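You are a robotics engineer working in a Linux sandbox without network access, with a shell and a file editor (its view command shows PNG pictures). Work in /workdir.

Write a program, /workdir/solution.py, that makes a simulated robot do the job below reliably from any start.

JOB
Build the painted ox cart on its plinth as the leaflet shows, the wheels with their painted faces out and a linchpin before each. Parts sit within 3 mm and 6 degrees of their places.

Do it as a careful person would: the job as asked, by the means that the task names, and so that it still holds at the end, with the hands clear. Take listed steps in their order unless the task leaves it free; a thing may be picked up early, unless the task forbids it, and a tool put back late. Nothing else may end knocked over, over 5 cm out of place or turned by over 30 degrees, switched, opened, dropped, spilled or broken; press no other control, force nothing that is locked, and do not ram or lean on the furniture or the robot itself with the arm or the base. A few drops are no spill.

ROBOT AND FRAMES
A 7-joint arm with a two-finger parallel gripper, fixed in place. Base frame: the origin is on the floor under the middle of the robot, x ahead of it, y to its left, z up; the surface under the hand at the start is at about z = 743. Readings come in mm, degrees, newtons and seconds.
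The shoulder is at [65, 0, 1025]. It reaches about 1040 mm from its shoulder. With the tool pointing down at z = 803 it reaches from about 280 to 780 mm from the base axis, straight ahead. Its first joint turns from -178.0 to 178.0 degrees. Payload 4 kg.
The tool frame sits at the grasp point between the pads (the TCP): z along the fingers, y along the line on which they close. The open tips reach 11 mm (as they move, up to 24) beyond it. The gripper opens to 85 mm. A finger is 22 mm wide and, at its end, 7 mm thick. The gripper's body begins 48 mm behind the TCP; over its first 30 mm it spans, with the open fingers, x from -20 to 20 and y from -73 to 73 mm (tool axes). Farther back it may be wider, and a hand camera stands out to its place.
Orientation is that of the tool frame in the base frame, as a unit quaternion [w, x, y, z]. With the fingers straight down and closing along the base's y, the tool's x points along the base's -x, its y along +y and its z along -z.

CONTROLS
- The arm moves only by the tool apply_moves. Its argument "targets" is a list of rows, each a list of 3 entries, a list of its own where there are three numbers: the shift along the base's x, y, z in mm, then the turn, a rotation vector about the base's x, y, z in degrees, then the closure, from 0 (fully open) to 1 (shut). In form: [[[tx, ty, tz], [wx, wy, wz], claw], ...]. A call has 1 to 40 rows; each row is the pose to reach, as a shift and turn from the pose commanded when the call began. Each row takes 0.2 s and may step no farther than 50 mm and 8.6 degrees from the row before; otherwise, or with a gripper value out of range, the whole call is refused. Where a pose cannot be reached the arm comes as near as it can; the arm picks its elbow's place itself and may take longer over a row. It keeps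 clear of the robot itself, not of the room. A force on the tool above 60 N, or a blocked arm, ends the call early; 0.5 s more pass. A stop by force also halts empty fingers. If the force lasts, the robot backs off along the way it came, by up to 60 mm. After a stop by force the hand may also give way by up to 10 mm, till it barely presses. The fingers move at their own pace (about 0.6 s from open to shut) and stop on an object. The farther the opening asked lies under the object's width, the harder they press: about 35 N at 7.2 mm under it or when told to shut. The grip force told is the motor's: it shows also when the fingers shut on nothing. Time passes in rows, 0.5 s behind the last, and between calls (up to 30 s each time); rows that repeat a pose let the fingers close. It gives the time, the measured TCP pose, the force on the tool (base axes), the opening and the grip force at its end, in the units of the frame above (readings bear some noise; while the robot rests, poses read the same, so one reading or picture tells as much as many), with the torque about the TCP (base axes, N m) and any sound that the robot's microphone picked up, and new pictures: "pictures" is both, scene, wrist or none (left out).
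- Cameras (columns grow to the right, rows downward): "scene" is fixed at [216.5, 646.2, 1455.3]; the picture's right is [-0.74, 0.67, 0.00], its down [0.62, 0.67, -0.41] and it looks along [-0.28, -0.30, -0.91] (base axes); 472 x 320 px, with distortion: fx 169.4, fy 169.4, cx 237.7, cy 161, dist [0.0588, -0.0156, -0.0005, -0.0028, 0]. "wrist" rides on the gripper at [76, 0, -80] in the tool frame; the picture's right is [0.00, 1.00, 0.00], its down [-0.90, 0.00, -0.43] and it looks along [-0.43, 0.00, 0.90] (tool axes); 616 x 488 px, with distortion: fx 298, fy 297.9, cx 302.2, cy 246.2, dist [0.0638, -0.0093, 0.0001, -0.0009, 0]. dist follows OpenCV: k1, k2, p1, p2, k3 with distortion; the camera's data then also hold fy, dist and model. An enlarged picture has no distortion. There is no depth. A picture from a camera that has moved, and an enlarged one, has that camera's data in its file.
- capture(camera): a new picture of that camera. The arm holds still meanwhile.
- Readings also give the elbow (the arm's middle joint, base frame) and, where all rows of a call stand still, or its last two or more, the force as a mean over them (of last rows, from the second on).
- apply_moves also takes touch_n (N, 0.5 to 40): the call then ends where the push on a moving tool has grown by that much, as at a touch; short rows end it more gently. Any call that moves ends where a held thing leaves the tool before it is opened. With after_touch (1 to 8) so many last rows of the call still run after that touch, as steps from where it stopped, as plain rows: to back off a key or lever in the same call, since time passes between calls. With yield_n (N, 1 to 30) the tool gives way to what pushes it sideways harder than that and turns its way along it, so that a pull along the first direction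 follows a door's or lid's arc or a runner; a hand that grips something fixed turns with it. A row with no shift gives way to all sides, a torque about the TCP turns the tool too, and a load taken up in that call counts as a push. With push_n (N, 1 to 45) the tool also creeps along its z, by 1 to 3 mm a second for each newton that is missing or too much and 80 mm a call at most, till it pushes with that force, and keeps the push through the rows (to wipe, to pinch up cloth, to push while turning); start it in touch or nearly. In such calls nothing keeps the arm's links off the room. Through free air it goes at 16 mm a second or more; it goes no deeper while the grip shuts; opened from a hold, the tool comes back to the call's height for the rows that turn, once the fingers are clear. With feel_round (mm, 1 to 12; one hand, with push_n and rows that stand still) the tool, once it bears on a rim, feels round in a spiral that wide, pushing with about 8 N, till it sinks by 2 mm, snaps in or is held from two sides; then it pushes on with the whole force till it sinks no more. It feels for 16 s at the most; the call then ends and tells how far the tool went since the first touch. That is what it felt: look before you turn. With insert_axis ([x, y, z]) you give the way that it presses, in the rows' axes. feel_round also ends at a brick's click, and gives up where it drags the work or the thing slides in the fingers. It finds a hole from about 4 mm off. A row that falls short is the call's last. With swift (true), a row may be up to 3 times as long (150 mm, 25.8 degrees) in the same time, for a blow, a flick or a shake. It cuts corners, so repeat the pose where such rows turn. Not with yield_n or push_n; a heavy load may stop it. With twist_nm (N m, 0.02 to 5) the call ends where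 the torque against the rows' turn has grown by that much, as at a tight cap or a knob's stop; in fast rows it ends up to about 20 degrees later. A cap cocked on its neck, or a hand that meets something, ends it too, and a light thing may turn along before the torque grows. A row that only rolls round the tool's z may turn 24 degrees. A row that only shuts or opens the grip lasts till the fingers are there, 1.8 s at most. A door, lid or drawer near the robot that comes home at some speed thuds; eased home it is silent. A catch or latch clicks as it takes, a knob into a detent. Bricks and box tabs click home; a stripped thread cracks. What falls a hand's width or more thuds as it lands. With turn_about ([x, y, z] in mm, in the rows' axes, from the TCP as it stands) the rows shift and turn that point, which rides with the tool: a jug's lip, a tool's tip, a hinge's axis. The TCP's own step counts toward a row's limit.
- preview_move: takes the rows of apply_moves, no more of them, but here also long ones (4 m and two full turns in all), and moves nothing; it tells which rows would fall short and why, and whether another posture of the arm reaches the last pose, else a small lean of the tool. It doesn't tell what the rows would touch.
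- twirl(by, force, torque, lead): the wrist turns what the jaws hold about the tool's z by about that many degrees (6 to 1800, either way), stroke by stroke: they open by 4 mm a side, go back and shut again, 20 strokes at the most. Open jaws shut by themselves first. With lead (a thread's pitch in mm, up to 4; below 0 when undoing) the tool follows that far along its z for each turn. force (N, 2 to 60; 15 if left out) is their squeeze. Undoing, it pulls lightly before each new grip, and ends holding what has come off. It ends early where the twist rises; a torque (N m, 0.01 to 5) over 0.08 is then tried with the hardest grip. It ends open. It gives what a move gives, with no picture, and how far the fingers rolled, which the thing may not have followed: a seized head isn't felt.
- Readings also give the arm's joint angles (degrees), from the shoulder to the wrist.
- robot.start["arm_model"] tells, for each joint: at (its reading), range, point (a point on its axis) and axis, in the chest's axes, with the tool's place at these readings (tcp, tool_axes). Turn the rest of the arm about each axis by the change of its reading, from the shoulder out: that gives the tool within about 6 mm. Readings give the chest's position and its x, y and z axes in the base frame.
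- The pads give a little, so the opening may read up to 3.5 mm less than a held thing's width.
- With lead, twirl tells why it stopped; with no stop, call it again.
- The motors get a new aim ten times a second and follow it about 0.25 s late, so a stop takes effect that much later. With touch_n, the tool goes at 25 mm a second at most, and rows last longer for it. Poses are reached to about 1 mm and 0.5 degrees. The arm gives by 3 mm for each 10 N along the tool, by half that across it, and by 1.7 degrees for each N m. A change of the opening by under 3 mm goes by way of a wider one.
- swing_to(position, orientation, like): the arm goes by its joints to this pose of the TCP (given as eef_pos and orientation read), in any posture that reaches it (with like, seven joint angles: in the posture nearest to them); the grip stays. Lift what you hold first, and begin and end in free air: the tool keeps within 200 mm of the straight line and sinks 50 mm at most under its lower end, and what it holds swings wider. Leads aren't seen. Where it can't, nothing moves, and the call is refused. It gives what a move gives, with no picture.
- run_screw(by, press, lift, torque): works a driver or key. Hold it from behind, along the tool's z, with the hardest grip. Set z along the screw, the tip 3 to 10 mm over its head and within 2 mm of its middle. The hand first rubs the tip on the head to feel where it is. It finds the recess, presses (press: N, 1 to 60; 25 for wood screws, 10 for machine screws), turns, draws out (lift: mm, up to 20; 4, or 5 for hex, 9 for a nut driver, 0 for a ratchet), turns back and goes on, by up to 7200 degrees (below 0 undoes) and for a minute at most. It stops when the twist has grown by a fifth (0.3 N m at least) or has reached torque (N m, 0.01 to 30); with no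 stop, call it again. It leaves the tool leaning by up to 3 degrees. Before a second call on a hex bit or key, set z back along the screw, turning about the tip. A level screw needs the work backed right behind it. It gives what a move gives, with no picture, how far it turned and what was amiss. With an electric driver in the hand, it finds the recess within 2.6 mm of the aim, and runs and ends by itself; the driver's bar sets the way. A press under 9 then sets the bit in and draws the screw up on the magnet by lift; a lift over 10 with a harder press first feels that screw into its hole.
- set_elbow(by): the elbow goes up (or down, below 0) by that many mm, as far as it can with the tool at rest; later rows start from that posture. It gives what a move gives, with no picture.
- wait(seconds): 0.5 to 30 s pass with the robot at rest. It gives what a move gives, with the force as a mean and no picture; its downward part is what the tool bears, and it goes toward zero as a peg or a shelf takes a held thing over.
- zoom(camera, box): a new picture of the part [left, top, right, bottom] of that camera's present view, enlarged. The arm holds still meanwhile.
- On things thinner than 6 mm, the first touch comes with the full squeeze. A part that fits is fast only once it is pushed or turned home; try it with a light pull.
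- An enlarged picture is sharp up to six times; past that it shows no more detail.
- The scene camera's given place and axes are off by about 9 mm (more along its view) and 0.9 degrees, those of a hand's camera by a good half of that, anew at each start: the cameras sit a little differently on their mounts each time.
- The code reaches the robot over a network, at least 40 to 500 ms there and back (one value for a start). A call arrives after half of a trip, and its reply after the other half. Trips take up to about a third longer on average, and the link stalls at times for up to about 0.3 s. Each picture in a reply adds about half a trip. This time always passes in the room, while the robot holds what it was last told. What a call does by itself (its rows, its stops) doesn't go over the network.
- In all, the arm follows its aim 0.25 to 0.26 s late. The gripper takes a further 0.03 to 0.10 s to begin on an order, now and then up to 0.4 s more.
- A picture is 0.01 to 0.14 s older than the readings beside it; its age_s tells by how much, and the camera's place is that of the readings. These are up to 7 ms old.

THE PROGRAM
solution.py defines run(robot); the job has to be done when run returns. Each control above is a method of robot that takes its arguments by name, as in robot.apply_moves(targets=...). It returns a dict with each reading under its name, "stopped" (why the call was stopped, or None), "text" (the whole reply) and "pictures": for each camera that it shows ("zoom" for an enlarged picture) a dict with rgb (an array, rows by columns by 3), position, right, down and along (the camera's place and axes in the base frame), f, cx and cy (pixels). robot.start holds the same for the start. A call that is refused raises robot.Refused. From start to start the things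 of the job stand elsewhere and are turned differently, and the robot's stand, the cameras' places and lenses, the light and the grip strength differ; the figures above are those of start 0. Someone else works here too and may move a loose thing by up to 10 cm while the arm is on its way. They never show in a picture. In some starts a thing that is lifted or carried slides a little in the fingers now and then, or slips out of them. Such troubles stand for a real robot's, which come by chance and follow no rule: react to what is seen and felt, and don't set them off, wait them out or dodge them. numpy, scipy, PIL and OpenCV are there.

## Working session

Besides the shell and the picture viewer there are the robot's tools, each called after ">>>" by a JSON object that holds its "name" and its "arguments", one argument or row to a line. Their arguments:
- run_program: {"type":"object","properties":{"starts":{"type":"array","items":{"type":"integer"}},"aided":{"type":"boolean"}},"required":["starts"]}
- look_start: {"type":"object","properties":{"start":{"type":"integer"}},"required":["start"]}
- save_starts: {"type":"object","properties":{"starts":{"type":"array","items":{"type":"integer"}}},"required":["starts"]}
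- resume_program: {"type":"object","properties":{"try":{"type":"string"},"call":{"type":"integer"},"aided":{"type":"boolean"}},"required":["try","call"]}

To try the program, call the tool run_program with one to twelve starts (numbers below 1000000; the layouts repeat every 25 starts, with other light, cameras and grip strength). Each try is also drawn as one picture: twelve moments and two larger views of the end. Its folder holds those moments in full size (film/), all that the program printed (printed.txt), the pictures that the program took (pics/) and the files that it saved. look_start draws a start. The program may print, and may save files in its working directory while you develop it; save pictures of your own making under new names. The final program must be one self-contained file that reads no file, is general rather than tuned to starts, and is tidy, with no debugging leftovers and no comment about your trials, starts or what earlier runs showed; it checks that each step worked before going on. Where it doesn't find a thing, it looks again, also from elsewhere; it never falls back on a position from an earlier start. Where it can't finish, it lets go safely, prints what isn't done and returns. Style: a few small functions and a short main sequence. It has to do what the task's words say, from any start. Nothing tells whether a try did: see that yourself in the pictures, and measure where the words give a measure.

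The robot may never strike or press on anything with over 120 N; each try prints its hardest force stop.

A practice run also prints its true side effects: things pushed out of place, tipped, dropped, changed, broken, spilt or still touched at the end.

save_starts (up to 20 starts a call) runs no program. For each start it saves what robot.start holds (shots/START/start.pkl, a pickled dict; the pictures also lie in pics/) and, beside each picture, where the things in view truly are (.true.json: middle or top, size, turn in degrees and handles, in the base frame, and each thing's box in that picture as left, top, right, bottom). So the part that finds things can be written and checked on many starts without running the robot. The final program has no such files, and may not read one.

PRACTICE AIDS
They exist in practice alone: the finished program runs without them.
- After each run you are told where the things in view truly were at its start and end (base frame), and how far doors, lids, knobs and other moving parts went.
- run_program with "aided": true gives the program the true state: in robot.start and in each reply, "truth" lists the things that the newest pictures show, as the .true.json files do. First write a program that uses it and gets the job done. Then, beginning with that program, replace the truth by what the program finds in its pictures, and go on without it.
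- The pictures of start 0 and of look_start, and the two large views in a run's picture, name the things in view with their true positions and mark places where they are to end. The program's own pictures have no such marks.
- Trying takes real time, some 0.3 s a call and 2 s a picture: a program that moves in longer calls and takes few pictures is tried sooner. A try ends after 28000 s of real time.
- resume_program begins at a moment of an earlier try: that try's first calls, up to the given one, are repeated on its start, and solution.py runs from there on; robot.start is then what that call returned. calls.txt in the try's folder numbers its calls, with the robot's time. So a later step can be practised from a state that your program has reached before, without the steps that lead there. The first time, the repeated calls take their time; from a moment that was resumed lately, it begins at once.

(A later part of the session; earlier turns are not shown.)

```bash
cd /workdir; cat src/30_vision.py src/35_search.py
```

```text
# ---------------------------------------------------------------- seeing

def tint(rgb):
    """Two measures of hue and a weak one of brightness, which shading changes little."""
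    total = rgb.sum(-1) + 30
    return np.stack([(rgb[..., 0] - rgb[..., 1]) / total, (rgb[..., 2] - rgb[..., 1]) / total,
                     0.1 * np.log(total)], -1)


TINTS = tint(np.array(list(PAINTS.values()), np.float32))


class Lens:
    """What is learnt about the wrist camera: its true place against the reported one, and its colour cast."""

    def __init__(self):
        self.mount, self.gains = np.eye(4), np.ones(3, np.float32)

    def balance(self, views):
        """Sets the gains so that the table has its known colour."""
        rgb = np.vstack([view.rgb[::4, ::4].reshape(-1, 3) for view in views])
        table = rgb[length(tint(rgb) - TINTS[PAINT["table"]]) < 0.08]
        self.gains = np.float32(PAINTS["table"] / np.median(table, axis=0))


class View:
    """A picture without distortion, with the things that ride with the camera and block its sight."""

    def __init__(self, picture, lens, riders=()):
        self.lens, self.riders = lens, list(riders)
        self.focal = np.array([picture["f"], picture.get("fy", picture["f"])])
        self.centre = np.array([picture["cx"], picture["cy"]])
        self.reported = pose_of(picture["position"], np.c_[picture["right"], picture["down"], picture["along"]])
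        self.rgb = np.ascontiguousarray(picture["rgb"]).astype(np.float32)
        self.size = np.array(self.rgb.shape[1::-1])
        if "dist" in picture:
            matrix, bend = np.r_[np.c_[np.diag(self.focal), self.centre], [[0, 0, 1]]], np.array(picture["dist"], float)
            plain = cv2.getOptimalNewCameraMatrix(matrix, bend, self.size.tolist(), 0)[0]
            self.rgb = cv2.undistort(self.rgb, matrix, bend, None, plain)
            self.focal, self.centre = plain.diagonal()[:2], plain[:2, 2]

    @property
    def pose(self):
        return self.reported @ self.lens.mount

    @cached_property
    def free(self):
        """A mask, at a quarter of the size, of where no rider blocks the sight."""
        pixels = np.mgrid[0:self.size[0]:4, 0:self.size[1]:4].T
        depth, _ = cast(self.riders, self.pose[:3, 3], self.rays(pixels.reshape(-1, 2)))
        return cv2.erode(np.isinf(depth).reshape(pixels.shape[:2]).astype(np.float32), np.ones((7, 7)))

    def project(self, points):
        local = put(inv(self.pose), points)
        return local[..., :2] / np.maximum(local[..., 2:], 1.0) * self.focal + self.centre

    def rays(self, pixels):
        return unit(np.c_[(pixels - self.centre) / self.focal, np.ones(len(pixels))]) @ self.pose[:3, :3].T

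    def shows(self, pixels, margin=2):
        return ((pixels > margin) & (pixels < self.size - 1 - margin)).all(-1)

    def colours(self, pixels):
        return cv2.remap(self.rgb, pixels.astype(np.float32), None, cv2.INTER_LINEAR,
                         borderMode=cv2.BORDER_REPLICATE) * self.lens.gains


def cast(things, origin, rays):
    """For rays from a point: the distance to the first thing met, and its paint."""
    depth, paint = np.full(len(rays), np.inf), np.full(len(rays), PAINT["table"])
    for thing in things:
        to_middle = thing.middle - origin
        near = np.flatnonzero(to_middle @ to_middle - (rays @ to_middle) ** 2 < thing.shape.radius ** 2)
        if len(near):
            reach, met = thing.shape.hit(put(inv(thing.pose), origin), rays[near] @ thing.pose[:3, :3])
            first = reach < depth[near]
            depth[near[first]], paint[near[first]] = reach[first], met[first]
    return depth, paint


def outline(thing, view, scene):
    """Visible points of a thing's outline, their outward directions in the picture, and the paints on both sides."""
    shape, eye = thing.shape, view.pose[:3, 3]
    sight = shape.points - put(inv(thing.pose), eye)
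    rim = np.flatnonzero((sight * shape.normal_a).sum(1) * (sight * shape.normal_b).sum(1) < 0)
    pixels = view.project(put(thing.pose, shape.points[rim]))
    rim, pixels = rim[view.shows(pixels, 4)], pixels[view.shows(pixels, 4)]
    spaced = np.unique(np.c_[pixels // 4, shape.edge_paints[rim]], axis=0, return_index=True)[1]
    rim, pixels = rim[spaced], pixels[spaced]
    points = shape.points[rim]
    normals = unit(view.project(put(thing.pose, points + 0.1 * shape.along[rim])) - pixels)[:, ::-1] * [1, -1]
    back = np.abs((sight[rim] * shape.normal_a[rim]).sum(1, keepdims=True)) * shape.normal_b[rim]
    back += np.abs((sight[rim] * shape.normal_b[rim]).sum(1, keepdims=True)) * shape.normal_a[rim]
    normals *= np.sign(((view.project(put(thing.pose, points + 0.1 * unit(back))) - pixels) * normals).sum(1))[:, None]
    scene = [thing] + [t for t in [*scene, *view.riders] if t is not thing]
    distance = length(sight[rim])
    ahead, _ = cast(scene, eye, view.rays(pixels + 0.05 * normals))
    behind, outer = cast(scene, eye, view.rays(pixels + 1.5 * normals))
    _, inner = cast(scene, eye, view.rays(pixels - 1.5 * normals))
    keep = (ahead > distance - 0.7) & (inner == shape.edge_paints[rim]) & (outer != PAINT["hand"])
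    keep &= (outer != inner) | (behind > distance + 8)
    return points[keep], normals[keep], inner[keep], outer[keep]


def match_edges(view, pixels, normals, inner, outer, span):
    """Looks along each normal for an edge between the expected paints; gives its offset and a weight."""
    steps = np.arange(-span - 3, span + 3.1, 0.5)
    line = pixels[:, None] + steps[:, None] * normals[:, None]
    rgb = sum(view.colours(line + k * normals[:, None, ::-1] * [1, -1]) for k in (-1, 0, 1)) / 3
    emphasis = np.where(inner[:, None, None] == PAINT["hole"], [0.2, 0.2, 1.3], 1.0)
    tints = tint(rgb) * emphasis
    inside, outside = (tints[:, :-10] + tints[:, 2:-8]) / 2, (tints[:, 8:-2] + tints[:, 10:]) / 2
    change = rgb[:, 7:-3] - rgb[:, 3:-7]
    strength = length(change - 0.6 * change.mean(-1, keepdims=True))
    own, expected = TINTS[inner][:, None] * emphasis, (TINTS[inner] - TINTS[outer])[:, None] * emphasis
    size = length(expected) + 0.02
    as_expected = np.clip(((inside - outside) * expected).sum(-1) / size ** 2, 0, 0.6) / 0.6
    leaves_own = np.clip((length(outside - own) - length(inside - own)) / 0.15, 0, 1)
    score = np.maximum(as_expected, 0.7 * leaves_own) + 0.3 * (inner == outer)[:, None]
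    score *= strength / (strength + 8) / (1 + (length(inside - own) / 0.2) ** 4)
    score *= 1 - 0.25 * (steps[5:-5] / span) ** 2
    before, here, after = strength[:, :-2], strength[:, 1:-1], strength[:, 2:]
    score = score[:, 1:-1] * ((here >= before) & (here > after))
    best = np.arange(len(pixels)), score.argmax(1)
    before, here, after = before[best], here[best], after[best]
    offset = steps[6:-6][best[1]] + np.clip(0.25 * (before - after) / (before - 2 * here + after - 1e-6), -0.5, 0.5)
    return offset, np.where(score[best] > 0.12, score[best], 0)


class Body:
    """Things that move as one in a fit. play is how far they may shift and turn along the axes of frame."""

    def __init__(self, things, play, frame=None):
        self.things, self.play = things, np.array(play, float)
        self.frame = motion(things[0].middle) if frame is None else frame
        self.moved, self.quality, self.seen = np.zeros(6), 0.0, 0

    def move(self, step):
        change = self.frame @ motion(step[:3], step[3:]) @ inv(self.frame)
        self.moved += step
        for thing in self.things:
            thing.pose = change @ thing.pose


def edge_terms(body, view, scene, slack):
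    """For each outline point: its sort, its miss in pixels, its weight, and how body and camera change the miss."""
    parts = [(thing, *outline(thing, view, scene)) for thing in body.things]
    points = np.vstack([put(thing.pose, local) for thing, local, *_ in parts])
    if len(points) < 5:
        return np.zeros(0, int), np.zeros(0), np.zeros(0), np.zeros((0, 6)), np.zeros((0, 6))
    normals, inner, outer = (np.concatenate([part[i] for part in parts]) for i in (2, 3, 4))
    local = put(inv(view.pose), points)
    span = np.clip(round(slack * view.focal[0] / np.median(local[:, 2])), 2, 45)
    offset, weight = match_edges(view, view.project(points), normals, inner, outer, span)
    pull = normals * view.focal / local[:, 2:]
    pull = np.c_[pull, -(pull * local[:, :2]).sum(1) / local[:, 2]]
    in_frame = pull @ view.pose[:3, :3].T @ body.frame[:3, :3]
    lever = put(inv(body.frame), points)
    sorts = 4 * inner + np.int32(np.round(heading(normals.T) / 90) % 4)
    return (sorts, offset, weight, np.c_[in_frame, np.radians(np.cross(lever, in_frame))],
            -np.c_[pull, np.radians(np.cross(local, pull))])


def fit(bodies, views, scene, slacks=(6, 3, 1.5, 0.7), mount_play=0.0):
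    """Moves the bodies (and, given play, the camera on its mount) till their outlines lie on the pictures' edges.

    Each slack is how far, in mm, one round looks for the edges. A body's quality is the share of its outline found;
    edges of a rare sort, by paint and direction, count for more.
    """
    play = np.concatenate([body.play for body in bodies] + [mount_play * np.array([5, 5, 5, 0.6, 0.6, 0.6])])
    lens, mount_moved = views[0].lens, np.zeros(6)
    for slack in slacks:
        sorts, misses, weights, rows, owners, scales = [], [], [], [], [], []
        for (i, body), view in itertools.product(enumerate(bodies), views):
            sort, miss, weight, by_body, by_mount = edge_terms(body, view, scene, slack)
            row = np.zeros((len(miss), len(play)))
            row[:, 6 * i:6 * i + 6], row[:, -6:] = by_body, by_mount
            sorts.append(sort), misses.append(miss), rows.append(row * play), owners.append(np.full(len(miss), i))
            weights.append(weight * min(1.0, 60 / (len(miss) + 1)))
            scales.append(length(by_body[:, :3]))
        sort, miss, weight, owner, scale = map(np.concatenate, (sorts, misses, weights, owners, scales))
        rows = np.vstack(rows)
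        moved = np.concatenate([body.moved for body in bodies] + [mount_moved]) / np.maximum(play, 1e-9)
        step = np.zeros(len(play))
        for share in (1, 0.7, 0.5, 0.35, 0.25, 0.2, 0.15, 0.15):
            trust = weight / (1 + ((miss - rows @ step) / np.maximum(share * slack * scale, 0.7)) ** 2) ** 2
            step = np.linalg.solve(rows.T * trust @ rows + np.eye(len(play)), rows.T @ (trust * miss) - moved)
        found = (weight > 0) & (np.abs(miss - rows @ step) < np.maximum(1.2, 0.5 * scale))
        step *= play
        for i, body in enumerate(bodies):
            body.move(step[6 * i:6 * i + 6])
            body.seen = (owner == i).sum()
            counts, hits = (np.bincount(sort[owner == i], w) for w in (None, found[owner == i]))
            body.quality = (hits / np.sqrt(counts + 4)).sum() / max((counts / np.sqrt(counts + 4)).sum(), 3)
        mount_moved += step[-6:]
        lens.mount = lens.mount @ motion(step[-6:-3], step[-3:])
    return bodies[0].quality


def resemblance(tints, paint):
    if paint == PAINT["motley"]:
        return 0.5 * (1 - resemblance(tints, PAINT["table"]))
    miss = tints - TINTS[paint]
    return np.exp(np.einsum("...i,...i", miss, miss) / -0.012)


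def spread_out(points, count):
    """The indices of so many of the points, as far apart as can be."""
    chosen, gap = [], length(points - points.mean(0))
    for _ in range(count):
        chosen.append(gap.argmax())
        gap = np.minimum(gap if len(chosen) > 1 else np.inf, length(points - points[chosen[-1]]))
    return chosen


def top_view(things):
    """For each paint, spots (x, y, height) that show from above of things on a table at z = 0, or around them."""
    corners = np.vstack([put(thing.pose, thing.shape.corners) for thing in things])
    first, last = corners.min(0)[:2] - 16, corners.max(0)[:2] + 16
    step = max(1.0, length(last - first) / 200)
    x, y = np.meshgrid(np.arange(first[0], last[0], step), np.arange(first[1], last[1], step))
    eye = np.r_[(first + last) / 2, 1e5]
    depth, paint = cast(things, eye, unit(np.c_[x.ravel(), y.ravel(), np.zeros(x.size)] - eye))
    spots = np.c_[x.ravel(), y.ravel(), 8 * np.round(np.nan_to_num(eye[2] - depth, neginf=0) / 8)]
    covered, low = np.isfinite(depth), spots[:, 2] < 130
    inset, gap, low_gap = (step * cv2.distanceTransform(np.uint8(mask).reshape(x.shape), cv2.DIST_L2, 3).ravel()
                           for mask in (covered, ~covered, ~(covered & low)))
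    usable = (inset > min(4, inset.max() / 4)) & low | (gap > 8) & (low_gap < 13)
    by_paint = {one: spots[usable & (paint == one)] for one in set(paint[usable]) - {PAINT["hole"], PAINT["motley"]}}
    return {one: own[spread_out(own[:, :2], int(min(np.sqrt(len(own)) * step, 50)) + 1)]
            for one, own in by_paint.items()}


def expectation(view, things):
    """Two maps at half the picture's size: how far off the known things are, and how well they explain its colours."""
    pixels = np.mgrid[0:view.size[0]:2, 0:view.size[1]:2].T
    coarse = pixels[::2, ::2]
    depth, paint = (cv2.resize(np.float32(one).reshape(coarse.shape[:2]), pixels.shape[1::-1], interpolation=0)
                    for one in cast(things, view.pose[:3, 3], view.rays(coarse.reshape(-1, 2))))
    tints, explained = tint(view.colours(pixels)), np.zeros_like(depth)
    for one in set(np.unique(paint).astype(int)) - {PAINT["table"]}:
        near = cv2.dilate(np.uint8(paint == one), np.ones((5, 5))) > 0
        explained[near] = np.maximum(explained[near], resemblance(tints[near], one))
    return np.minimum(depth, 1e4), explained


class Overview:
    """Maps of a square of the table: how well the pictures show a paint that is new there, at a height over a cell."""

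    def __init__(self, views, centre, half, table, known):
        self.views, self.table, self.cell = views, table, max(2.0, half / 150)
        self.expected = [expectation(view, known) for view in views]
        steps = np.arange(-half, half, self.cell)
        self.grid = np.stack(np.meshgrid(centre[0] + steps, centre[1] + steps, indexing="ij"), -1)
        self.size, self.border = len(steps), int(320 / self.cell)
        self.maps = {}

    def add_level(self, height, paints):
        points = np.dstack([self.grid, np.full((self.size, self.size), self.table + height)])
        likes, frees = [], []
        for view, maps in zip(self.views, self.expected):
            at = np.float32(view.project(points))
            depth, explained = (cv2.remap(one, at / 2, None, cv2.INTER_NEAREST) for one in maps)
            free = cv2.remap(view.free, at / 4, None, cv2.INTER_LINEAR)
            free[depth < length(points - view.pose[:3, 3]) - 30] = 0
            tints = tint(view.colours(at))
            bare = resemblance(tints, PAINT["table"])
            likes.append([free * np.maximum(bare, explained) if paint == PAINT["table"] else
                          free * np.maximum(resemblance(tints, paint) - explained, 0) * (1 - bare ** 2)
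                          for paint in paints])
            frees.append(free)
        for paint, like in zip(paints, np.swapaxes(likes, 0, 1)):
            like = like.max(0) if paint == PAINT["table"] else like.sum(0) / np.maximum(sum(frees), 1)
            self.maps[height, paint] = cv2.GaussianBlur(like + 0.1 * (1 - np.max(frees, 0)), (0, 0), 0.6)

    def scores(self, spots, yaws):
        """For each yaw: the mean, geometric over the paints, of the likeness at the spots when moved to each cell."""
        needed = {(height, paint) for paint, own in spots.items() for height in own[:, 2]}
        for level in {height for height, _ in needed - set(self.maps)}:
            self.add_level(level, [paint for height, paint in needed if height == level])
        padded = {key: np.pad(self.maps[key], self.border) for key in needed}
        total = np.zeros((len(yaws), self.size, self.size), np.float32)
        for (k, yaw), (paint, own) in itertools.product(enumerate(yaws), spots.items()):
            cells = np.int32(put(pose(rz=yaw), own) / self.cell + self.border + 0.5)
            summed = sum(padded[height, paint][i:i + self.size, j:j + self.size]
                         for (i, j, _), height in zip(cells, own[:, 2]))
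            total[k] += np.log(summed / len(own) + 0.03) * len(own) ** 0.5
        return np.exp(total / sum(len(own) ** 0.5 for own in spots.values()))

    def matches(self, things, others):
        """Free places for the things' common origin where the colours agree, the best first, each with its score."""
        yaws, near = np.arange(0, 360, 6), int(20 / self.cell)
        scores = self.scores(top_view(things), yaws)
        for other in others:
            cells = np.int32((put(other.pose, other.shape.corners)[:, :2] - self.grid[0, 0]) / self.cell)
            scores *= cv2.fillConvexPoly(np.ones_like(scores[0]), cv2.convexHull(cells[:, ::-1].copy()), 0)
        for _ in range(40):
            k, i, j = np.unravel_index(scores.argmax(), scores.shape)
            yield scores[k, i, j], pose(*self.grid[i, j], self.table, rz=yaws[k])
            scores[np.abs(wrap(yaws - yaws[k])) < 50, max(i - near, 0):i + near, max(j - near, 0):j + near] = 0


def search(kit, overview, others):
    """The best place on the table for a kit of (name, pose) among other things: its rating, and the things there."""
    found = []
    for score, place in overview.matches([Thing(*item) for item in kit], others):
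        things = [Thing(name, place @ at) for name, at in kit]
        if len(found) == 8 or any(rating ** 2 > score for rating, _ in found):
            break
        if clearance(things[0], others) > -4:
            quality = fit([Body(things, [10, 10, 0, 0, 0, 8])], overview.views, others + things, (12, 6, 3, 2))
            found.append((np.sqrt(quality * score) * (clearance(things[0], others) > -2), things))
    return max(found, key=lambda entry: entry[0], default=(0.0, []))


def faces_right(wheel, views, scene):
    """Tells whether the pictures show the wheel's painted face, which is less orange, where its pose has it."""
    ring, vote = rod([(0, 24), (0, 33), (0, 42)], pose(ry=90)), 0.0
    for view, side in itertools.product(views, (-1, 1)):
        points, eye = put(wheel.pose, ring + [6 + 6.2 * side, 0, 0]), view.pose[:3, 3]
        facing, pixels = side * unit(eye - points) @ wheel.pose[:3, 0], view.project(points)
        depth, _ = cast([*scene, *view.riders], eye, unit(points - eye))
        seen = view.shows(pixels) & (facing > 0.15) & (depth > length(points - eye) - 2)
        vote += side * (0.2 - tint(view.colours(pixels[None])[0])[seen, 0]).sum()
    return vote >= 0
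```

```bash
cd /workdir; cat src/37_locate.py src/40_arm.py
```

```text
SQUARE_TURNS = Rotation.create_group("O")
TUMBLING = [5, 5, 5, 10, 10, 10]


class Table:
    """The table's top under some things: its height, the spots of it that the pictures show, and its sides."""

    def __init__(self, views, things):
        self.height = np.median([lowest([thing]) for thing in things])
        spots, bare = np.insert(np.mgrid[-500:1400:10, -1000:1400:10].T * 1.0, 2, self.height, -1), 0
        for view in views:
            pixels = view.project(spots)
            bare += view.shows(pixels) & (resemblance(tint(view.colours(pixels)), PAINT["table"]) > 0.8)
        _, labels, stats, _ = cv2.connectedComponentsWithStats(cv2.erode(np.uint8(bare > 0), np.ones((3, 3))))
        self.spots = spots[labels == 1 + stats[1:, cv2.CC_STAT_AREA].argmax()]
        corners = [put(thing.pose, thing.shape.corners) for thing in things]
        self.sides = ConvexHull(np.vstack([self.spots, *corners])[:, :2]).equations

    def margin(self, points):
        """How far inside the table's edge the points are."""
        return -(points[..., :2] @ self.sides[:, :2].T + self.sides[:, 2]).max(-1)


class Evidence:
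    """For each paint and pixel of a picture: how much better that paint explains it than the known things do.

    The leaflet and the room beyond the table may be of any colour.
    """

    def __init__(self, view, known, table):
        pixels = np.mgrid[0:view.size[0]:2, 0:view.size[1]:2].T
        self.view, self.eye, tints = view, np.float32(view.pose[:3, 3]), tint(view.colours(pixels))
        depth, explained = expectation(view, known)
        rays = view.rays(pixels.reshape(-1, 2)).reshape(*depth.shape, 3)
        to_table = (self.eye[2] - table.height) / np.maximum(-rays[..., 2], 0.01)
        beyond = (table.margin(self.eye + rays * to_table[..., None]) < 0) & (depth > to_table)
        printed = expectation(view, [thing for thing in known if thing.name == "leaflet"])[0] < 1e4
        explained = np.max([explained, resemblance(tints, PAINT["table"]), beyond,
                            cv2.dilate(np.uint8(printed), np.ones((9, 9)))], 0)
        free = cv2.remap(view.free, np.float32(pixels / 4), None, cv2.INTER_LINEAR)
        self.depth = np.float32(np.minimum(depth, to_table))
        self.gains = np.float32([free * np.log((resemblance(tints, paint) + 0.08) / (explained + 0.08))
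                                 for paint in PAINT.values()])

    def at(self, points, paints):
        """The gain of these paints at these points; none where they are hidden."""
        pixels = self.view.project(points)
        column, row = np.moveaxis(np.int32(np.clip(pixels / 2 + 0.5, 0, self.view.size // 2 - 1)), -1, 0)
        seen = self.view.shows(pixels) & (self.depth[row, column] > length(points - self.eye) - 8)
        return seen * self.gains[paints, row, column]


def support(shape, middles, turns, evidence, every=1):
    """How much the pictures speak for a shape at each of many poses."""
    points, normals, paints = (one[::every] for one in shape.skin)
    axes = np.float32(np.swapaxes(turns, 1, 2))
    points, normals = points @ axes + np.float32(middles[:, None]), normals @ axes
    return sum((np.maximum(np.einsum("ijk,ijk->ij", normals, unit(one.eye - points)), 0)
                * one.at(points, paints)).mean(1) for one in evidence)


def first_guesses(shape, evidence, table, rng, count):
    """Poses that have some point of the shape where the pictures show its paint and nothing known explains it."""
    points, _, paints = shape.skin
    own, spots = rng.integers(len(points), size=(len(evidence), 60000)), []
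    for one in evidence:
        pixels = rng.uniform(0, one.view.size - 1, (60000, 2))
        reach = one.depth[tuple(np.int32(pixels / 2).T[::-1])] - rng.exponential(25, 60000)
        spots.append(one.eye + one.view.rays(pixels) * reach[:, None])
    own, spots = own.ravel(), np.vstack(spots)
    merit = sum(one.at(spots, paints[own]) for one in evidence) + rng.gumbel(size=len(own)) * 0.7
    best = np.argsort(-merit * (spots[:, 2] > table))[:count]
    yaws = Rotation.from_rotvec(rng.uniform(0, 7, (count, 1)) * [0, 0, 1])
    tilts = Rotation.from_rotvec(rng.normal(size=(count, 3)) * rng.choice([0.02, 0.6], (count, 1)))
    turns = tilts * yaws * SQUARE_TURNS[rng.integers(24, size=count)]
    return spots[best] - turns.apply(points[own[best]]), turns.as_matrix()


def climb(shape, middles, turns, evidence, table, rng, scales, every):
    """Nudges many poses at random by these scales in turn, and keeps each nudge that the pictures favour."""
    hull = shape.corners[ConvexHull(shape.corners).vertices] - shape.middle
    scores = np.full(len(middles), -np.inf)
    for scale in (0, *scales):
        nudge = rng.normal(size=(len(middles), 6)) * scale * (rng.random((len(middles), 6)) < 0.5)
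        new_turns = turns @ Rotation.from_rotvec(nudge[:, 3:] / length(np.cross(np.eye(3), shape.high - shape.middle))
                                                 ).as_matrix()
        new_middles = middles + nudge[:, :3]
        new_middles[:, 2] = np.maximum(new_middles[:, 2], table - (new_turns[:, 2] @ hull.T).min(1))
        new_scores = support(shape, new_middles, new_turns, evidence, every)
        better = new_scores > scores
        middles[better], turns[better], scores[better] = new_middles[better], new_turns[better], new_scores[better]
    order = np.argsort(-scores)
    return middles[order], turns[order], scores[order]


def distinct(shape, middles, turns, count):
    """The first so many poses that differ from each other by some mm at least."""
    marks, chosen = box(*zip(shape.low - shape.middle, shape.high - shape.middle)) @ np.swapaxes(turns, 1, 2), []
    marks += middles[:, None]
    for i in range(len(marks)):
        if len(chosen) < count and (length(marks[chosen] - marks[i]).max(1) > 10).all():
            chosen.append(i)
    return [pose_of(middles[i] - turns[i] @ shape.middle, turns[i]) for i in chosen]


def rolled_up(name, at):
    """The same pose, but that a round part is rolled about its axis to a set side up."""
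    up = at[2, :3]
    rolls = {"wheel": pose(rx=heading([up[2], -up[1]])), "linchpin": pose(rz=heading(-up))}
    return at @ rolls.get(name, pose())


def laid_flat(name, at, table, within):
    """The nearest pose with one of a part's axes upright, and on the table if it is within so far of it."""
    part = Thing(name, rolled_up(name, at))
    k = np.abs(part.pose[2, :3]).argmax()
    axis = part.pose[:3, k] * np.sign(part.pose[2, k])
    turn = unit(np.cross(axis, [0, 0, 1])) * np.degrees(np.arccos(min(axis[2], 1)))
    part.pose = motion(turn=turn, about=part.middle) @ part.pose
    sink = table - lowest([part])
    return raised(part.pose, sink) if sink > -within else part.pose


def flips(shape):
    """The square turns about a shape's middle after which it fills about the same box."""
    half = shape.high - shape.middle
    return [motion(turn=turn.as_rotvec(degrees=True), about=shape.middle) for turn in SQUARE_TURNS
            if np.abs(turn.apply(half)) @ unit(half) > 0.9 * shape.radius]


def likely_poses(shape, evidence, table, hints):
    """Some poses that the colours speak for, the best first, and how much they speak for that one."""
    rng, size = np.random.default_rng(len(evidence)), shape.radius ** 0.5
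    middles, turns = first_guesses(shape, evidence, table, rng, 1500)
    middles, turns, _ = climb(shape, middles, turns, evidence, table, rng, [1.5 * size] * 12, 3)
    middles, turns, _ = climb(shape, middles[:300], turns[:300], evidence, table, rng, np.linspace(size, 2, 40), 2)
    poses = np.array([at @ flip for at in distinct(shape, middles, turns, 8) for flip in flips(shape)] + hints)
    middles, turns, scores = climb(shape, poses[:, :3] @ np.r_[shape.middle, 1], poses[:, :3, :3], evidence, table, rng,
                                   np.geomspace(0.6 * size, 1, 70), 1)
    return distinct(shape, middles, turns, 10), scores[0]


def locate(name, views, known, table, hints):
    """Finds a part however it lies among known things, trying the hinted poses too: gives a rating and its pose."""
    shape, evidence, table = SHAPES[name], [Evidence(view, known, table) for view in views], table.height
    starts, best_colour = likely_poses(shape, evidence, table, hints)

    def attempt(start, play, bonus):
        part = Thing(name, start)
        quality = fit([Body([part], play)], views, known, (6, 3, 1.5, 1))
        colour = support(shape, part.middle[None], part.pose[None, :3, :3], evidence)[0]
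        share = np.clip(colour / max(best_colour, 0.03 * len(views)), 0.01, 1)
        return quality * share ** 0.5 + bonus, rolled_up(name, part.pose)

    found = sorted((attempt(start, TUMBLING, 0) for start in starts + hints), key=lambda entry: -entry[0])
    for flat in ([laid_flat(name, at, table, 4) for _, at in found[1:6]]
                 + [laid_flat(name, found[0][1] @ flip, table, 9) for flip in flips(shape)]):
        on_table = lowest([Thing(name, flat)]) < table + 0.1
        found.append(attempt(flat, [5, 5, 0 if on_table else 5, 0, 0, 10], 0.04 + 0.06 * on_table))
    return max(found, key=lambda entry: entry[0])


# ---------------------------------------------------------------- the arm

class Setback(Exception):
    """A step did not go as planned."""


class Slip(Setback):
    """What was held has left the fingers."""


@lru_cache(4096)
def facing_down(yaw, pitch=0.0):
    """The tool's axes with its x toward yaw; a pitch swings the fingers toward that side."""
    return pose(rz=yaw) @ pose(rx=180) @ pose(ry=pitch)


class Arm:
    """The robot's controls in terms of poses, and a model of the arm with its elbow up."""

    def __init__(self, robot):
        self.robot, self.reading, self.closure = robot, robot.start, 0.0
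        self.aim, model = self.pose, robot.start["arm_model"]
        points = np.array(model["point"])
        self.shoulder = np.r_[points[0, :2], points[1, 2]] + robot.start["chest position"]
        self.links = length(np.array([points[3] - points[1], points[5] - points[3], model["tcp"] - points[5]]))
        self.limits = np.array(model["range"], float) + [8, -8]
        self.limits[3] = 19, self.limits[3, 1] + 4

    @property
    def pose(self):
        turn = Rotation.from_quat(np.roll(self.reading["orientation"], -1))
        return pose_of(self.reading["eef_pos"], turn.as_matrix())

    @property
    def width(self):
        return self.reading["gripper_width"]

    def joints(self, tool):
        upper, fore, hand = self.links
        wrist = tool[:3, 3] - hand * tool[:3, 2] - self.shoulder
        bend = np.arccos(np.clip((wrist @ wrist - upper ** 2 - fore ** 2) / (2 * upper * fore), -1, 1))
        lean = np.arctan2(length(wrist[:2]), wrist[2]) - np.arctan2(fore * np.sin(bend), upper + fore * np.cos(bend))
        rest = (pose(ry=np.degrees(lean + bend), rz=heading(wrist)).T @ tool)[:3, :3]
        roll = wrap(2 * heading(rest[:2, 2])) / 2
        rest = pose(rz=-roll)[:3, :3] @ rest
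        return np.array([heading(wrist), np.degrees(lean), 0, np.degrees(bend), -roll,
                         heading(rest[[2, 0], 2]), wrap(heading(rest[1, [1, 0]] * [-1, 1]))])

    def tool_at(self, joints):
        at = pose(*self.shoulder)
        for roll, bend, link in zip(joints[0:6:2] * [1, -1, -1], joints[1::2], self.links):
            at = at @ pose(ry=bend, rz=roll) @ pose(z=link)
        return at @ pose(rz=180 - joints[6])

    def reaches(self, tool):
        joints, wrist = self.joints(tool), put(tool, [0, 0, -self.links[2]]) - self.shoulder
        return ((joints > self.limits[:, 0]) & (joints < self.limits[:, 1])).all() and length(wrist[:2]) > 200

    def call(self, control, aim, **arguments):
        """Runs a control that is to end at the pose aim; tells why it stopped early, if it did."""
        self.reading = getattr(self.robot, control)(**arguments)
        stop, line = self.reading["stopped"], (aim - self.aim)[:3, 3]
        if stop and "row's line" in stop:
            aim = part_way(self.aim, aim, np.clip(line @ (self.pose - self.aim)[:3, 3] / (line @ line + 1e-9), 0, 1))
        elif stop or length((aim - self.pose)[:3, 3]) > 15 or length(turn_between(aim, self.pose)) > 5:
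            aim = self.pose
        self.aim = aim
        if stop and "left the tool" in stop:
            raise Slip("a part slipped out of the fingers")
        return stop

    def follow(self, tools, **options):
        rows = [[(tool - self.aim)[:3, 3].tolist(), turn_between(self.aim, tool).tolist(), self.closure]
                for tool in tools]
        return self.call("apply_moves", tools[-1], targets=rows, **options)

    def move(self, tool, step=20.0, **options):
        """Goes straight to a pose in rows of about step mm; tells why it stopped early, if it did."""
        count = max(length((tool - self.aim)[:3, 3]) / step, length(turn_between(self.aim, tool)) / 5)
        return self.follow(between(self.aim, tool, min(int(count) + 2, 41))[1:], **options) if count > 0.01 else None

    def go(self, *tools, step=20.0):
        """Goes straight from pose to pose through free air."""
        for tool in tools:
            if self.move(tool, step):
                raise Setback(f"a move was stopped: {self.reading['stopped']}")

    def probe(self, tool, step=3.0, force=4.0):
        """Goes slowly toward a pose; tells whether it touched something first."""
        return bool(self.move(tool, step, touch_n=force))

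    def feel_for_hole(self, way):
        """Pushes lightly one way and feels round until what is held sinks in."""
        self.follow([self.aim] * 2, push_n=2.5, feel_round=3, insert_axis=way.tolist())

    def swing(self, tool):
        """Goes to a pose by the joints, in legs that stay near their chords; in rows where a swing is refused."""
        start, end = np.array(self.reading["joint angles"]), self.joints(tool)
        stops = np.linspace(start, end, int(length((end - start) * [1, 0.7, 0.7, 0.7, 0.6, 0.6, 0.4]) / 70) + 2)
        for first, last in zip(stops, stops[1:]):
            via = self.tool_at(last)
            turn = np.roll(Rotation.from_matrix(via[:3, :3]).as_quat(), 1)
            try:
                self.call("swing_to", via, position=via[:3, 3].tolist(), orientation=turn.tolist(), like=last.tolist())
            except self.robot.Refused:
                path = [self.tool_at(joints) for joints in np.linspace(first, last, 40)]
                self.follow(path if length(last - first) > 60 else path[1::2])
            if self.reading["stopped"]:
                raise Setback(f"a swing was stopped: {self.reading['stopped']}")

    def grip(self, width):
        closure = float(np.clip(1 - width / 85, 0, 1))
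        if closure != self.closure:
            self.closure = closure
            self.follow([self.aim] * 2)

    def shifted_to(self, tool, point):
        """The aim that, with no turn, brings a point of the tool's frame where it would be at a pose."""
        return pose_of(put(tool, point) - self.pose[:3, :3] @ point, self.aim[:3, :3])
```

```bash
cd /workdir; cat src/50_bench.py
```

```text
# ---------------------------------------------------------------- the bench

TABLE = 743.5
CAMERA = pose_of([77, 0, -82], np.c_[[0, 1, 0], [-0.9023, 0, -0.431], [-0.431, 0, 0.9023]])
MAST = Thing("mast", pose())

# How far things may shift and turn in a fit.
SLIDING = [5, 5, 0, 0, 0, 3]
SEATED = [0.5, 0.5, 0, 0, 0, 0.7]
SETTLING = [1.5, 1.5, 1.5, 1, 1, 2]
GRIPPED = [0.8, 0.4, 0.8, 0.7, 3, 0.7]
SKEWED = [3, 1.5, 3, 4, 4, 1.5]


def aimed(point, yaw, pitch, distance):
    """The tool's pose that has the camera look at a point from a distance."""
    camera = facing_down(yaw, pitch) @ CAMERA
    camera[:3, 3] = point - distance * camera[:3, 2]
    return camera @ inv(CAMERA)


class Held:
    """A part in the fingers: where it sat in the tool's frame when they shut, and how it has slid since."""

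    def __init__(self, part, anchor, width, play, targets):
        self.part, self.anchor, self.width, self.play = part, anchor, width, np.array(play)
        self.at, self.slid, self.hints = anchor, np.zeros(6), [part.pose]
        self.targets, self.setbacks = targets, 0

    def track(self, view, scene, guesses=()):
        """Fits the part to a picture: as it was gripped, slid down between the pads, and as otherwise guessed."""
        tool, rider = view.riders[0].pose, view.riders[1]
        downward = tool @ pose(z=tip_reach(self.width) - 6, ry=heading(-tool[2, [2, 0]]))
        sideways, _, down, _, pivot, _ = np.eye(6)

        def attempt(slid, handicap, loose=6):
            rider.pose = tool @ self.anchor
            body = Body([rider], self.play + loose * down, downward)
            body.move(slid)
            quality = fit([body], [view], scene, (4, 2, 1, 0.7))
            return quality - handicap - max(-body.moved[2] - 1, 0) / 15, body.moved, inv(tool) @ rider.pose

        results = [attempt(self.slid * (1 - down), 0.03 * (self.slid[2] > 3), 0)]
        results += [attempt(guess, 0.02) for guess in (self.slid, *guesses)]
        results += [attempt(self.slid + by * down, 0.04 + by / 200) for by in (5, 10, 15, 21)]
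        if max(quality for quality, *_ in results) < 0.5:
            jolts = [7 * sideways, 12 * pivot, 24 * pivot]
            results += [attempt(self.slid + side * jolt, 0.2) for jolt in jolts for side in (1, -1)]
        quality, slid, at = max(results, key=lambda result: result[0])
        if quality > 0.3:
            self.slid, self.at = slid, at
        rider.pose = tool @ self.at


class Bench:
    """What is known of the things: they stand in groups that slide as one. The plinth's group is the cart."""

    def __init__(self, robot):
        self.arm, self.lens, self.rng = Arm(robot), Lens(), np.random.default_rng(0)
        self.table, self.groups = None, []
        self.held, self.doubted, self.mounted, self.drawn = None, {}, {}, np.zeros(3)
        self.strays, self.fumbles = set(), []  # Parts that have left their places; the latest grips that failed.

    @property
    def things(self):
        return [thing for group in self.groups for thing in group]

    @property
    def cart(self):
        return next(group for group in self.groups if group[0].name == "plinth")

    @property
    def held_pose(self):
        return self.arm.pose @ self.held.at

    def group_of(self, thing):
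        return next(group for group in self.groups if thing in group)

    def besides(self, things):
        return [thing for thing in self.things if thing not in things]

    def loose(self, name):
        return [thing for thing in self.besides(self.cart) if thing.name == name]

    def strayed(self, name):
        return [part for part in self.loose(name) if part in self.strays]

    def take_out(self, part):
        self.mounted.pop(part, None)
        self.groups = [[thing for thing in group if thing is not part] for group in self.groups if group != [part]]

    def mount(self, part, step, at):
        """Counts a part to the cart, and a step as done."""
        self.take_out(part)
        self.cart.append(part)
        self.mounted[part], part.pose = step, at

    def doubt(self, thing, hints=()):
        """Notes that a thing has to be found again; a part may have left its group, and may be at the hinted poses."""
        if thing.name in PARTS:
            self.take_out(thing)
            self.groups.append([thing])
            self.strays.add(thing)
        self.doubted[thing] = [thing.pose, *hints]

    def release(self, at):
        """Notes that the held part has left the hand, perhaps for this pose."""
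        held, self.held = self.held, None
        held.part.pose = at
        self.doubt(held.part, held.hints)

    def free_spot(self):
        """A spot on the table at a handy distance that is far from the things and from the table's edge."""
        spots = self.table.spots
        taken = np.vstack([put(thing.pose, thing.shape.sparse)[:, :2] for thing in [MAST, *self.things]])
        room = np.minimum(cKDTree(taken).query(spots[:, :2])[0], self.table.margin(spots))
        far = np.abs(length((spots - self.arm.shoulder)[:, :2]) - 520)
        return spots[np.argmax(np.minimum(room, 180) - far ** 2 / 600)]

    def load(self, tool):
        """The hand and what it holds, with the tool at a pose."""
        hand = Thing("hand", tool, hand_shape(max(round(self.arm.width), 0)))
        return [hand, Thing(self.held.part.name, tool @ self.held.at)] if self.held else [hand]

    def look(self):
        if self.held and self.arm.width < 1.2:
            raise Slip("the fingers are empty")
        return View(self.arm.robot.capture(camera="wrist")["pictures"]["wrist"], self.lens, self.load(self.arm.pose))

    # Moving about.

    @property
    def ceiling(self):
        """A height over everything on the table but the leaflet."""
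        things = [thing for thing in self.things if thing.name != "leaflet"]
        return (highest(things) if things else TABLE + 150) + (70 if self.doubted else 20)

    def overhead(self, tool, height):
        """The pose above this one where nothing of the load is under a height, moved into reach if need be."""
        tool = raised(tool, max(height - lowest(self.load(tool)), 0))
        outward = unit((tool[:3, 3] - self.arm.shoulder) * [1, 1, 0])
        shifted = (motion(outward * by) @ tool for size in range(0, 200, 10) for by in (-size, size))
        return next(filter(self.arm.reaches, shifted), tool)

    def way_up(self, tool, height):
        """Two poses that take the load over a height: straight up as far as the arm reaches, then the rest."""
        top = self.overhead(tool, height)
        straight = (raised(tool, by) for by in np.arange(top[2, 3] - tool[2, 3], 0, -10))
        return next(filter(self.arm.reaches, straight), tool), top

    def is_clear(self, tools, gap):
        return all(clearance(rider, [MAST, *self.things], gap) >= gap for tool in tools for rider in self.load(tool))

    def travel(self, goal):
        """Goes to a pose over the tops of the things on the table."""
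        arm, ceiling = self.arm, self.ceiling
        for extra in (0, 20, 45, 80, 130, 200):
            (bend, up), (drop, over) = self.way_up(arm.aim, ceiling + extra), self.way_up(goal, ceiling + extra)
            swept = [arm.tool_at(joints) for joints in np.linspace(arm.joints(up), arm.joints(over), 14)]
            if (min(lowest(self.load(tool)) for tool in swept) > ceiling - 5 and self.is_clear(swept[1:-1], 15)
                    and self.is_clear(between(bend, up, 4)[1:] + between(over, drop, 4) + between(drop, goal, 5), 2)):
                arm.go(bend, up)
                arm.swing(over)
                return arm.go(drop, goal)
        raise Setback("there is no clear way for the hand")

    def views_from(self, tools):
        views = []
        if not self.held and self.arm.closure:
            self.arm.go(*self.way_up(self.arm.aim, self.ceiling))
            self.arm.grip(85)
        for tool in filter(self.arm.reaches, tools):
            try:
                self.travel(tool)
                views.append(self.look())
            except Slip:
                raise
            except Setback as setback:
                print(f"A view is left out: {setback}.")
        return views

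    # Finding things.

    def wide_views(self, azimuths=(78, 50, 22, -6, -34), radius=560):
        spots = [put(pose(*self.arm.shoulder[:2], rz=azimuth), [radius, 0, TABLE]) for azimuth in azimuths]
        return self.views_from([aimed(spot, azimuth, 25.5, 490) for spot, azimuth in zip(spots, azimuths)])

    def close_views(self, point, yaws, pitch, distance):
        """Views of a point from some sides; the tool's pitch is changed where the arm would not reach."""
        azimuth, tools = heading(point - self.arm.shoulder), []
        for yaw in yaws:
            stances = (aimed(point, azimuth + yaw * share, pitch + more, distance)
                       for share, more in itertools.product((1, 0.6), (0, 15, -15, 30, -30, 45)))
            tools += itertools.islice(filter(self.arm.reaches, stances), 1)
        return self.views_from(tools)

    def find_kits(self, views):
        """Places every kit anew; gives the names of those that were not seen."""
        self.groups, missing = [], []
        for kits in (KITS, SMALL_KITS):
            overview = Overview(views, (420, 150), 700, TABLE, self.things)
            for kit in kits:
                rating, things = search(kit, overview, self.things)
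                if rating > 0.25:
                    self.groups.append(things)
                elif kit[0][0] != "tin":
                    missing.append(kit[0][0])
        return missing

    def calibrate(self, views, slacks):
        bodies = [Body(group, [5, 5, 1, 0, 0, 2]) for group in self.groups if group[0].name not in ("tin", "leaflet")]
        fit(bodies, views, self.things, slacks, mount_play=1.0)

    def survey(self):
        """Finds everything on the table, and learns how the camera sits on its mount."""
        views = self.wide_views()
        self.lens.balance(views)
        self.find_kits(views)
        if any(group[0].name == "plinth" for group in self.groups):
            point = self.cart[0].middle - [0, 0, 27]
            views += self.close_views(point, (90, 0, -90), 0, 270) + self.close_views(point, (-90,), 45, 280)
        self.calibrate(views, (14, 8, 4, 2, 1))
        if self.find_kits(views):
            views += self.wide_views((-20, 8, 36, 64, 88), 450)
            if missing := self.find_kits(views):
                raise Setback(f"these were not found: {', '.join(missing)}")
        self.calibrate(views, (3, 1.5, 1))
        self.table = Table(views, [group[0] for group in self.groups if group[0].name not in ("tin", "leaflet")])
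        for group in self.groups:
            self.settle(group, views)

    def settle(self, group, views):
        """Sets a group that was just found on the table's top, and a wheel in its rest the right way round."""
        sink = motion([0, 0, self.table.height - lowest(group)])
        for thing in group:
            thing.pose = sink @ thing.pose
        if group[-1].name == "wheel":
            self.check_faces(group[-1], views + self.close_views(group[-1].middle, (60, -60), -10, 280))

    def check_faces(self, wheel, views):
        if not faces_right(wheel, views, self.things):
            wheel.pose = wheel.pose @ pose(12, rz=180)

    def find_group(self, group):
        """Searches for a group round its last place, then on the whole table."""
        kit, others = [(thing.name, inv(group[0].pose) @ thing.pose) for thing in group], self.besides(group)
        around, rating = np.r_[group[0].middle[:2], self.table.height], 0
        if views := self.close_views(around, (0, 50), 20, 400):
            rating, found = search(kit, Overview(views, around, 280, around[2], others), others)
        if rating < 0.4:
            views += self.wide_views()
            rating, found = search(kit, Overview(views, (420, 150), 700, around[2], others), others)
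        if rating < 0.3:
            raise Setback(f"the {group[0].name} was not found")
        for thing, twin in zip(group, found):
            thing.pose = twin.pose
        self.settle(group, views)

    def find_part(self, part, hints):
        """Searches for a part round its last place, then more widely and from lower down, and checks it from near."""
        around, known, views = np.r_[part.middle[:2], self.table.height + 30], self.besides([part]), []
        searches = [partial(self.close_views, around, (100, 35, -35, -100), -5, 330), self.wide_views,
                    partial(self.close_views, around, (45, 135, -135, -45), -25, 380)]
        for more_views in searches:
            views += more_views()
            rating, part.pose = locate(part.name, views, known, self.table, hints) if views else (0, part.pose)
            if rating > 0.3 and (near := self.close_views(part.middle, (-120, -50, 20, 90), -10, 240)):
                rating, part.pose = locate(part.name, near, known, self.table, [part.pose, *hints])
                if rating > 0.45:
                    return self.check_faces(part, near) if part.name == "wheel" else None
            part.pose = hints[0]
        raise Setback(f"the {part.name} was not found")

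    def clear_doubts(self):
        """Finds the doubted things again, the parts last."""
        for thing in sorted(self.doubted, key=lambda thing: thing.name in PARTS):
            print(f"Looking for the {thing.name}.")
            if thing.name in PARTS:
                self.find_part(thing, self.doubted[thing])
            else:
                self.find_group(self.group_of(thing))
            del self.doubted[thing]

    def trial_fit(self, group, view):
        """A body of copies of a group's things, fitted to a picture; if they fit badly, from farther off too."""
        trials = []
        for slacks in ((6, 3, 1.5, 0.7), (24, 12, 6, 3, 1.5, 0.7)):
            trials.append(Body([Thing(thing.name, thing.pose) for thing in group], np.multiply(SLIDING, slacks[0] / 6)))
            if fit(trials[-1:], [view], self.besides(group) + trials[-1].things, slacks) > 0.75:
                break
        return trials[-1] if trials[-1].quality > trials[0].quality + 0.08 and trials[-1].seen > 80 else trials[0]

    def track(self, group, views):
        """Fits a group to the pictures; tells whether the last of them has it there, or shows too little of it."""
        trial = self.trial_fit(group, views[-1])
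        if trial.quality < 0.35:
            return trial.seen < 20
        change = trial.things[0].pose @ inv(group[0].pose)
        if length(trial.moved[:2]) > 1.5:
            del views[:-1]
        for thing in group:
            thing.pose = change @ thing.pose
        if views[1:]:
            fit([Body(group, SLIDING)], views, self.things, (2, 1))
        return True

    def watch(self, thing, views):
        """Adds a picture to the views, and fits what is held and a thing with its group to it."""
        views.append(self.look())
        if self.held:
            self.held.track(views[-1], self.things)
        if thing:
            group = self.group_of(thing)
            if not self.track(group, views):
                self.miss(group[0])
            if thing is not group[0]:
                body = Body([thing], SEATED)
                quality = fit([body], views[-2:], self.things, (1.5, 1, 0.7))
                if quality < 0.25 and body.seen > 30 and thing not in self.mounted:
                    self.miss(thing)

    def check_around(self, thing, view):
        """Makes sure that the groups near a thing are still there."""
        for group in self.groups:
            if thing not in group and group[0].name != "leaflet" and clearance(thing, group, 150) < 150:
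                trial = self.trial_fit(group, view)
                if trial.quality < 0.25 and trial.seen > 50 or length(trial.moved[:2]) > 8:
                    self.miss(group[0])

    def miss(self, thing):
        self.doubt(thing)
        raise Setback(f"the {thing.name} is not where it was")
```

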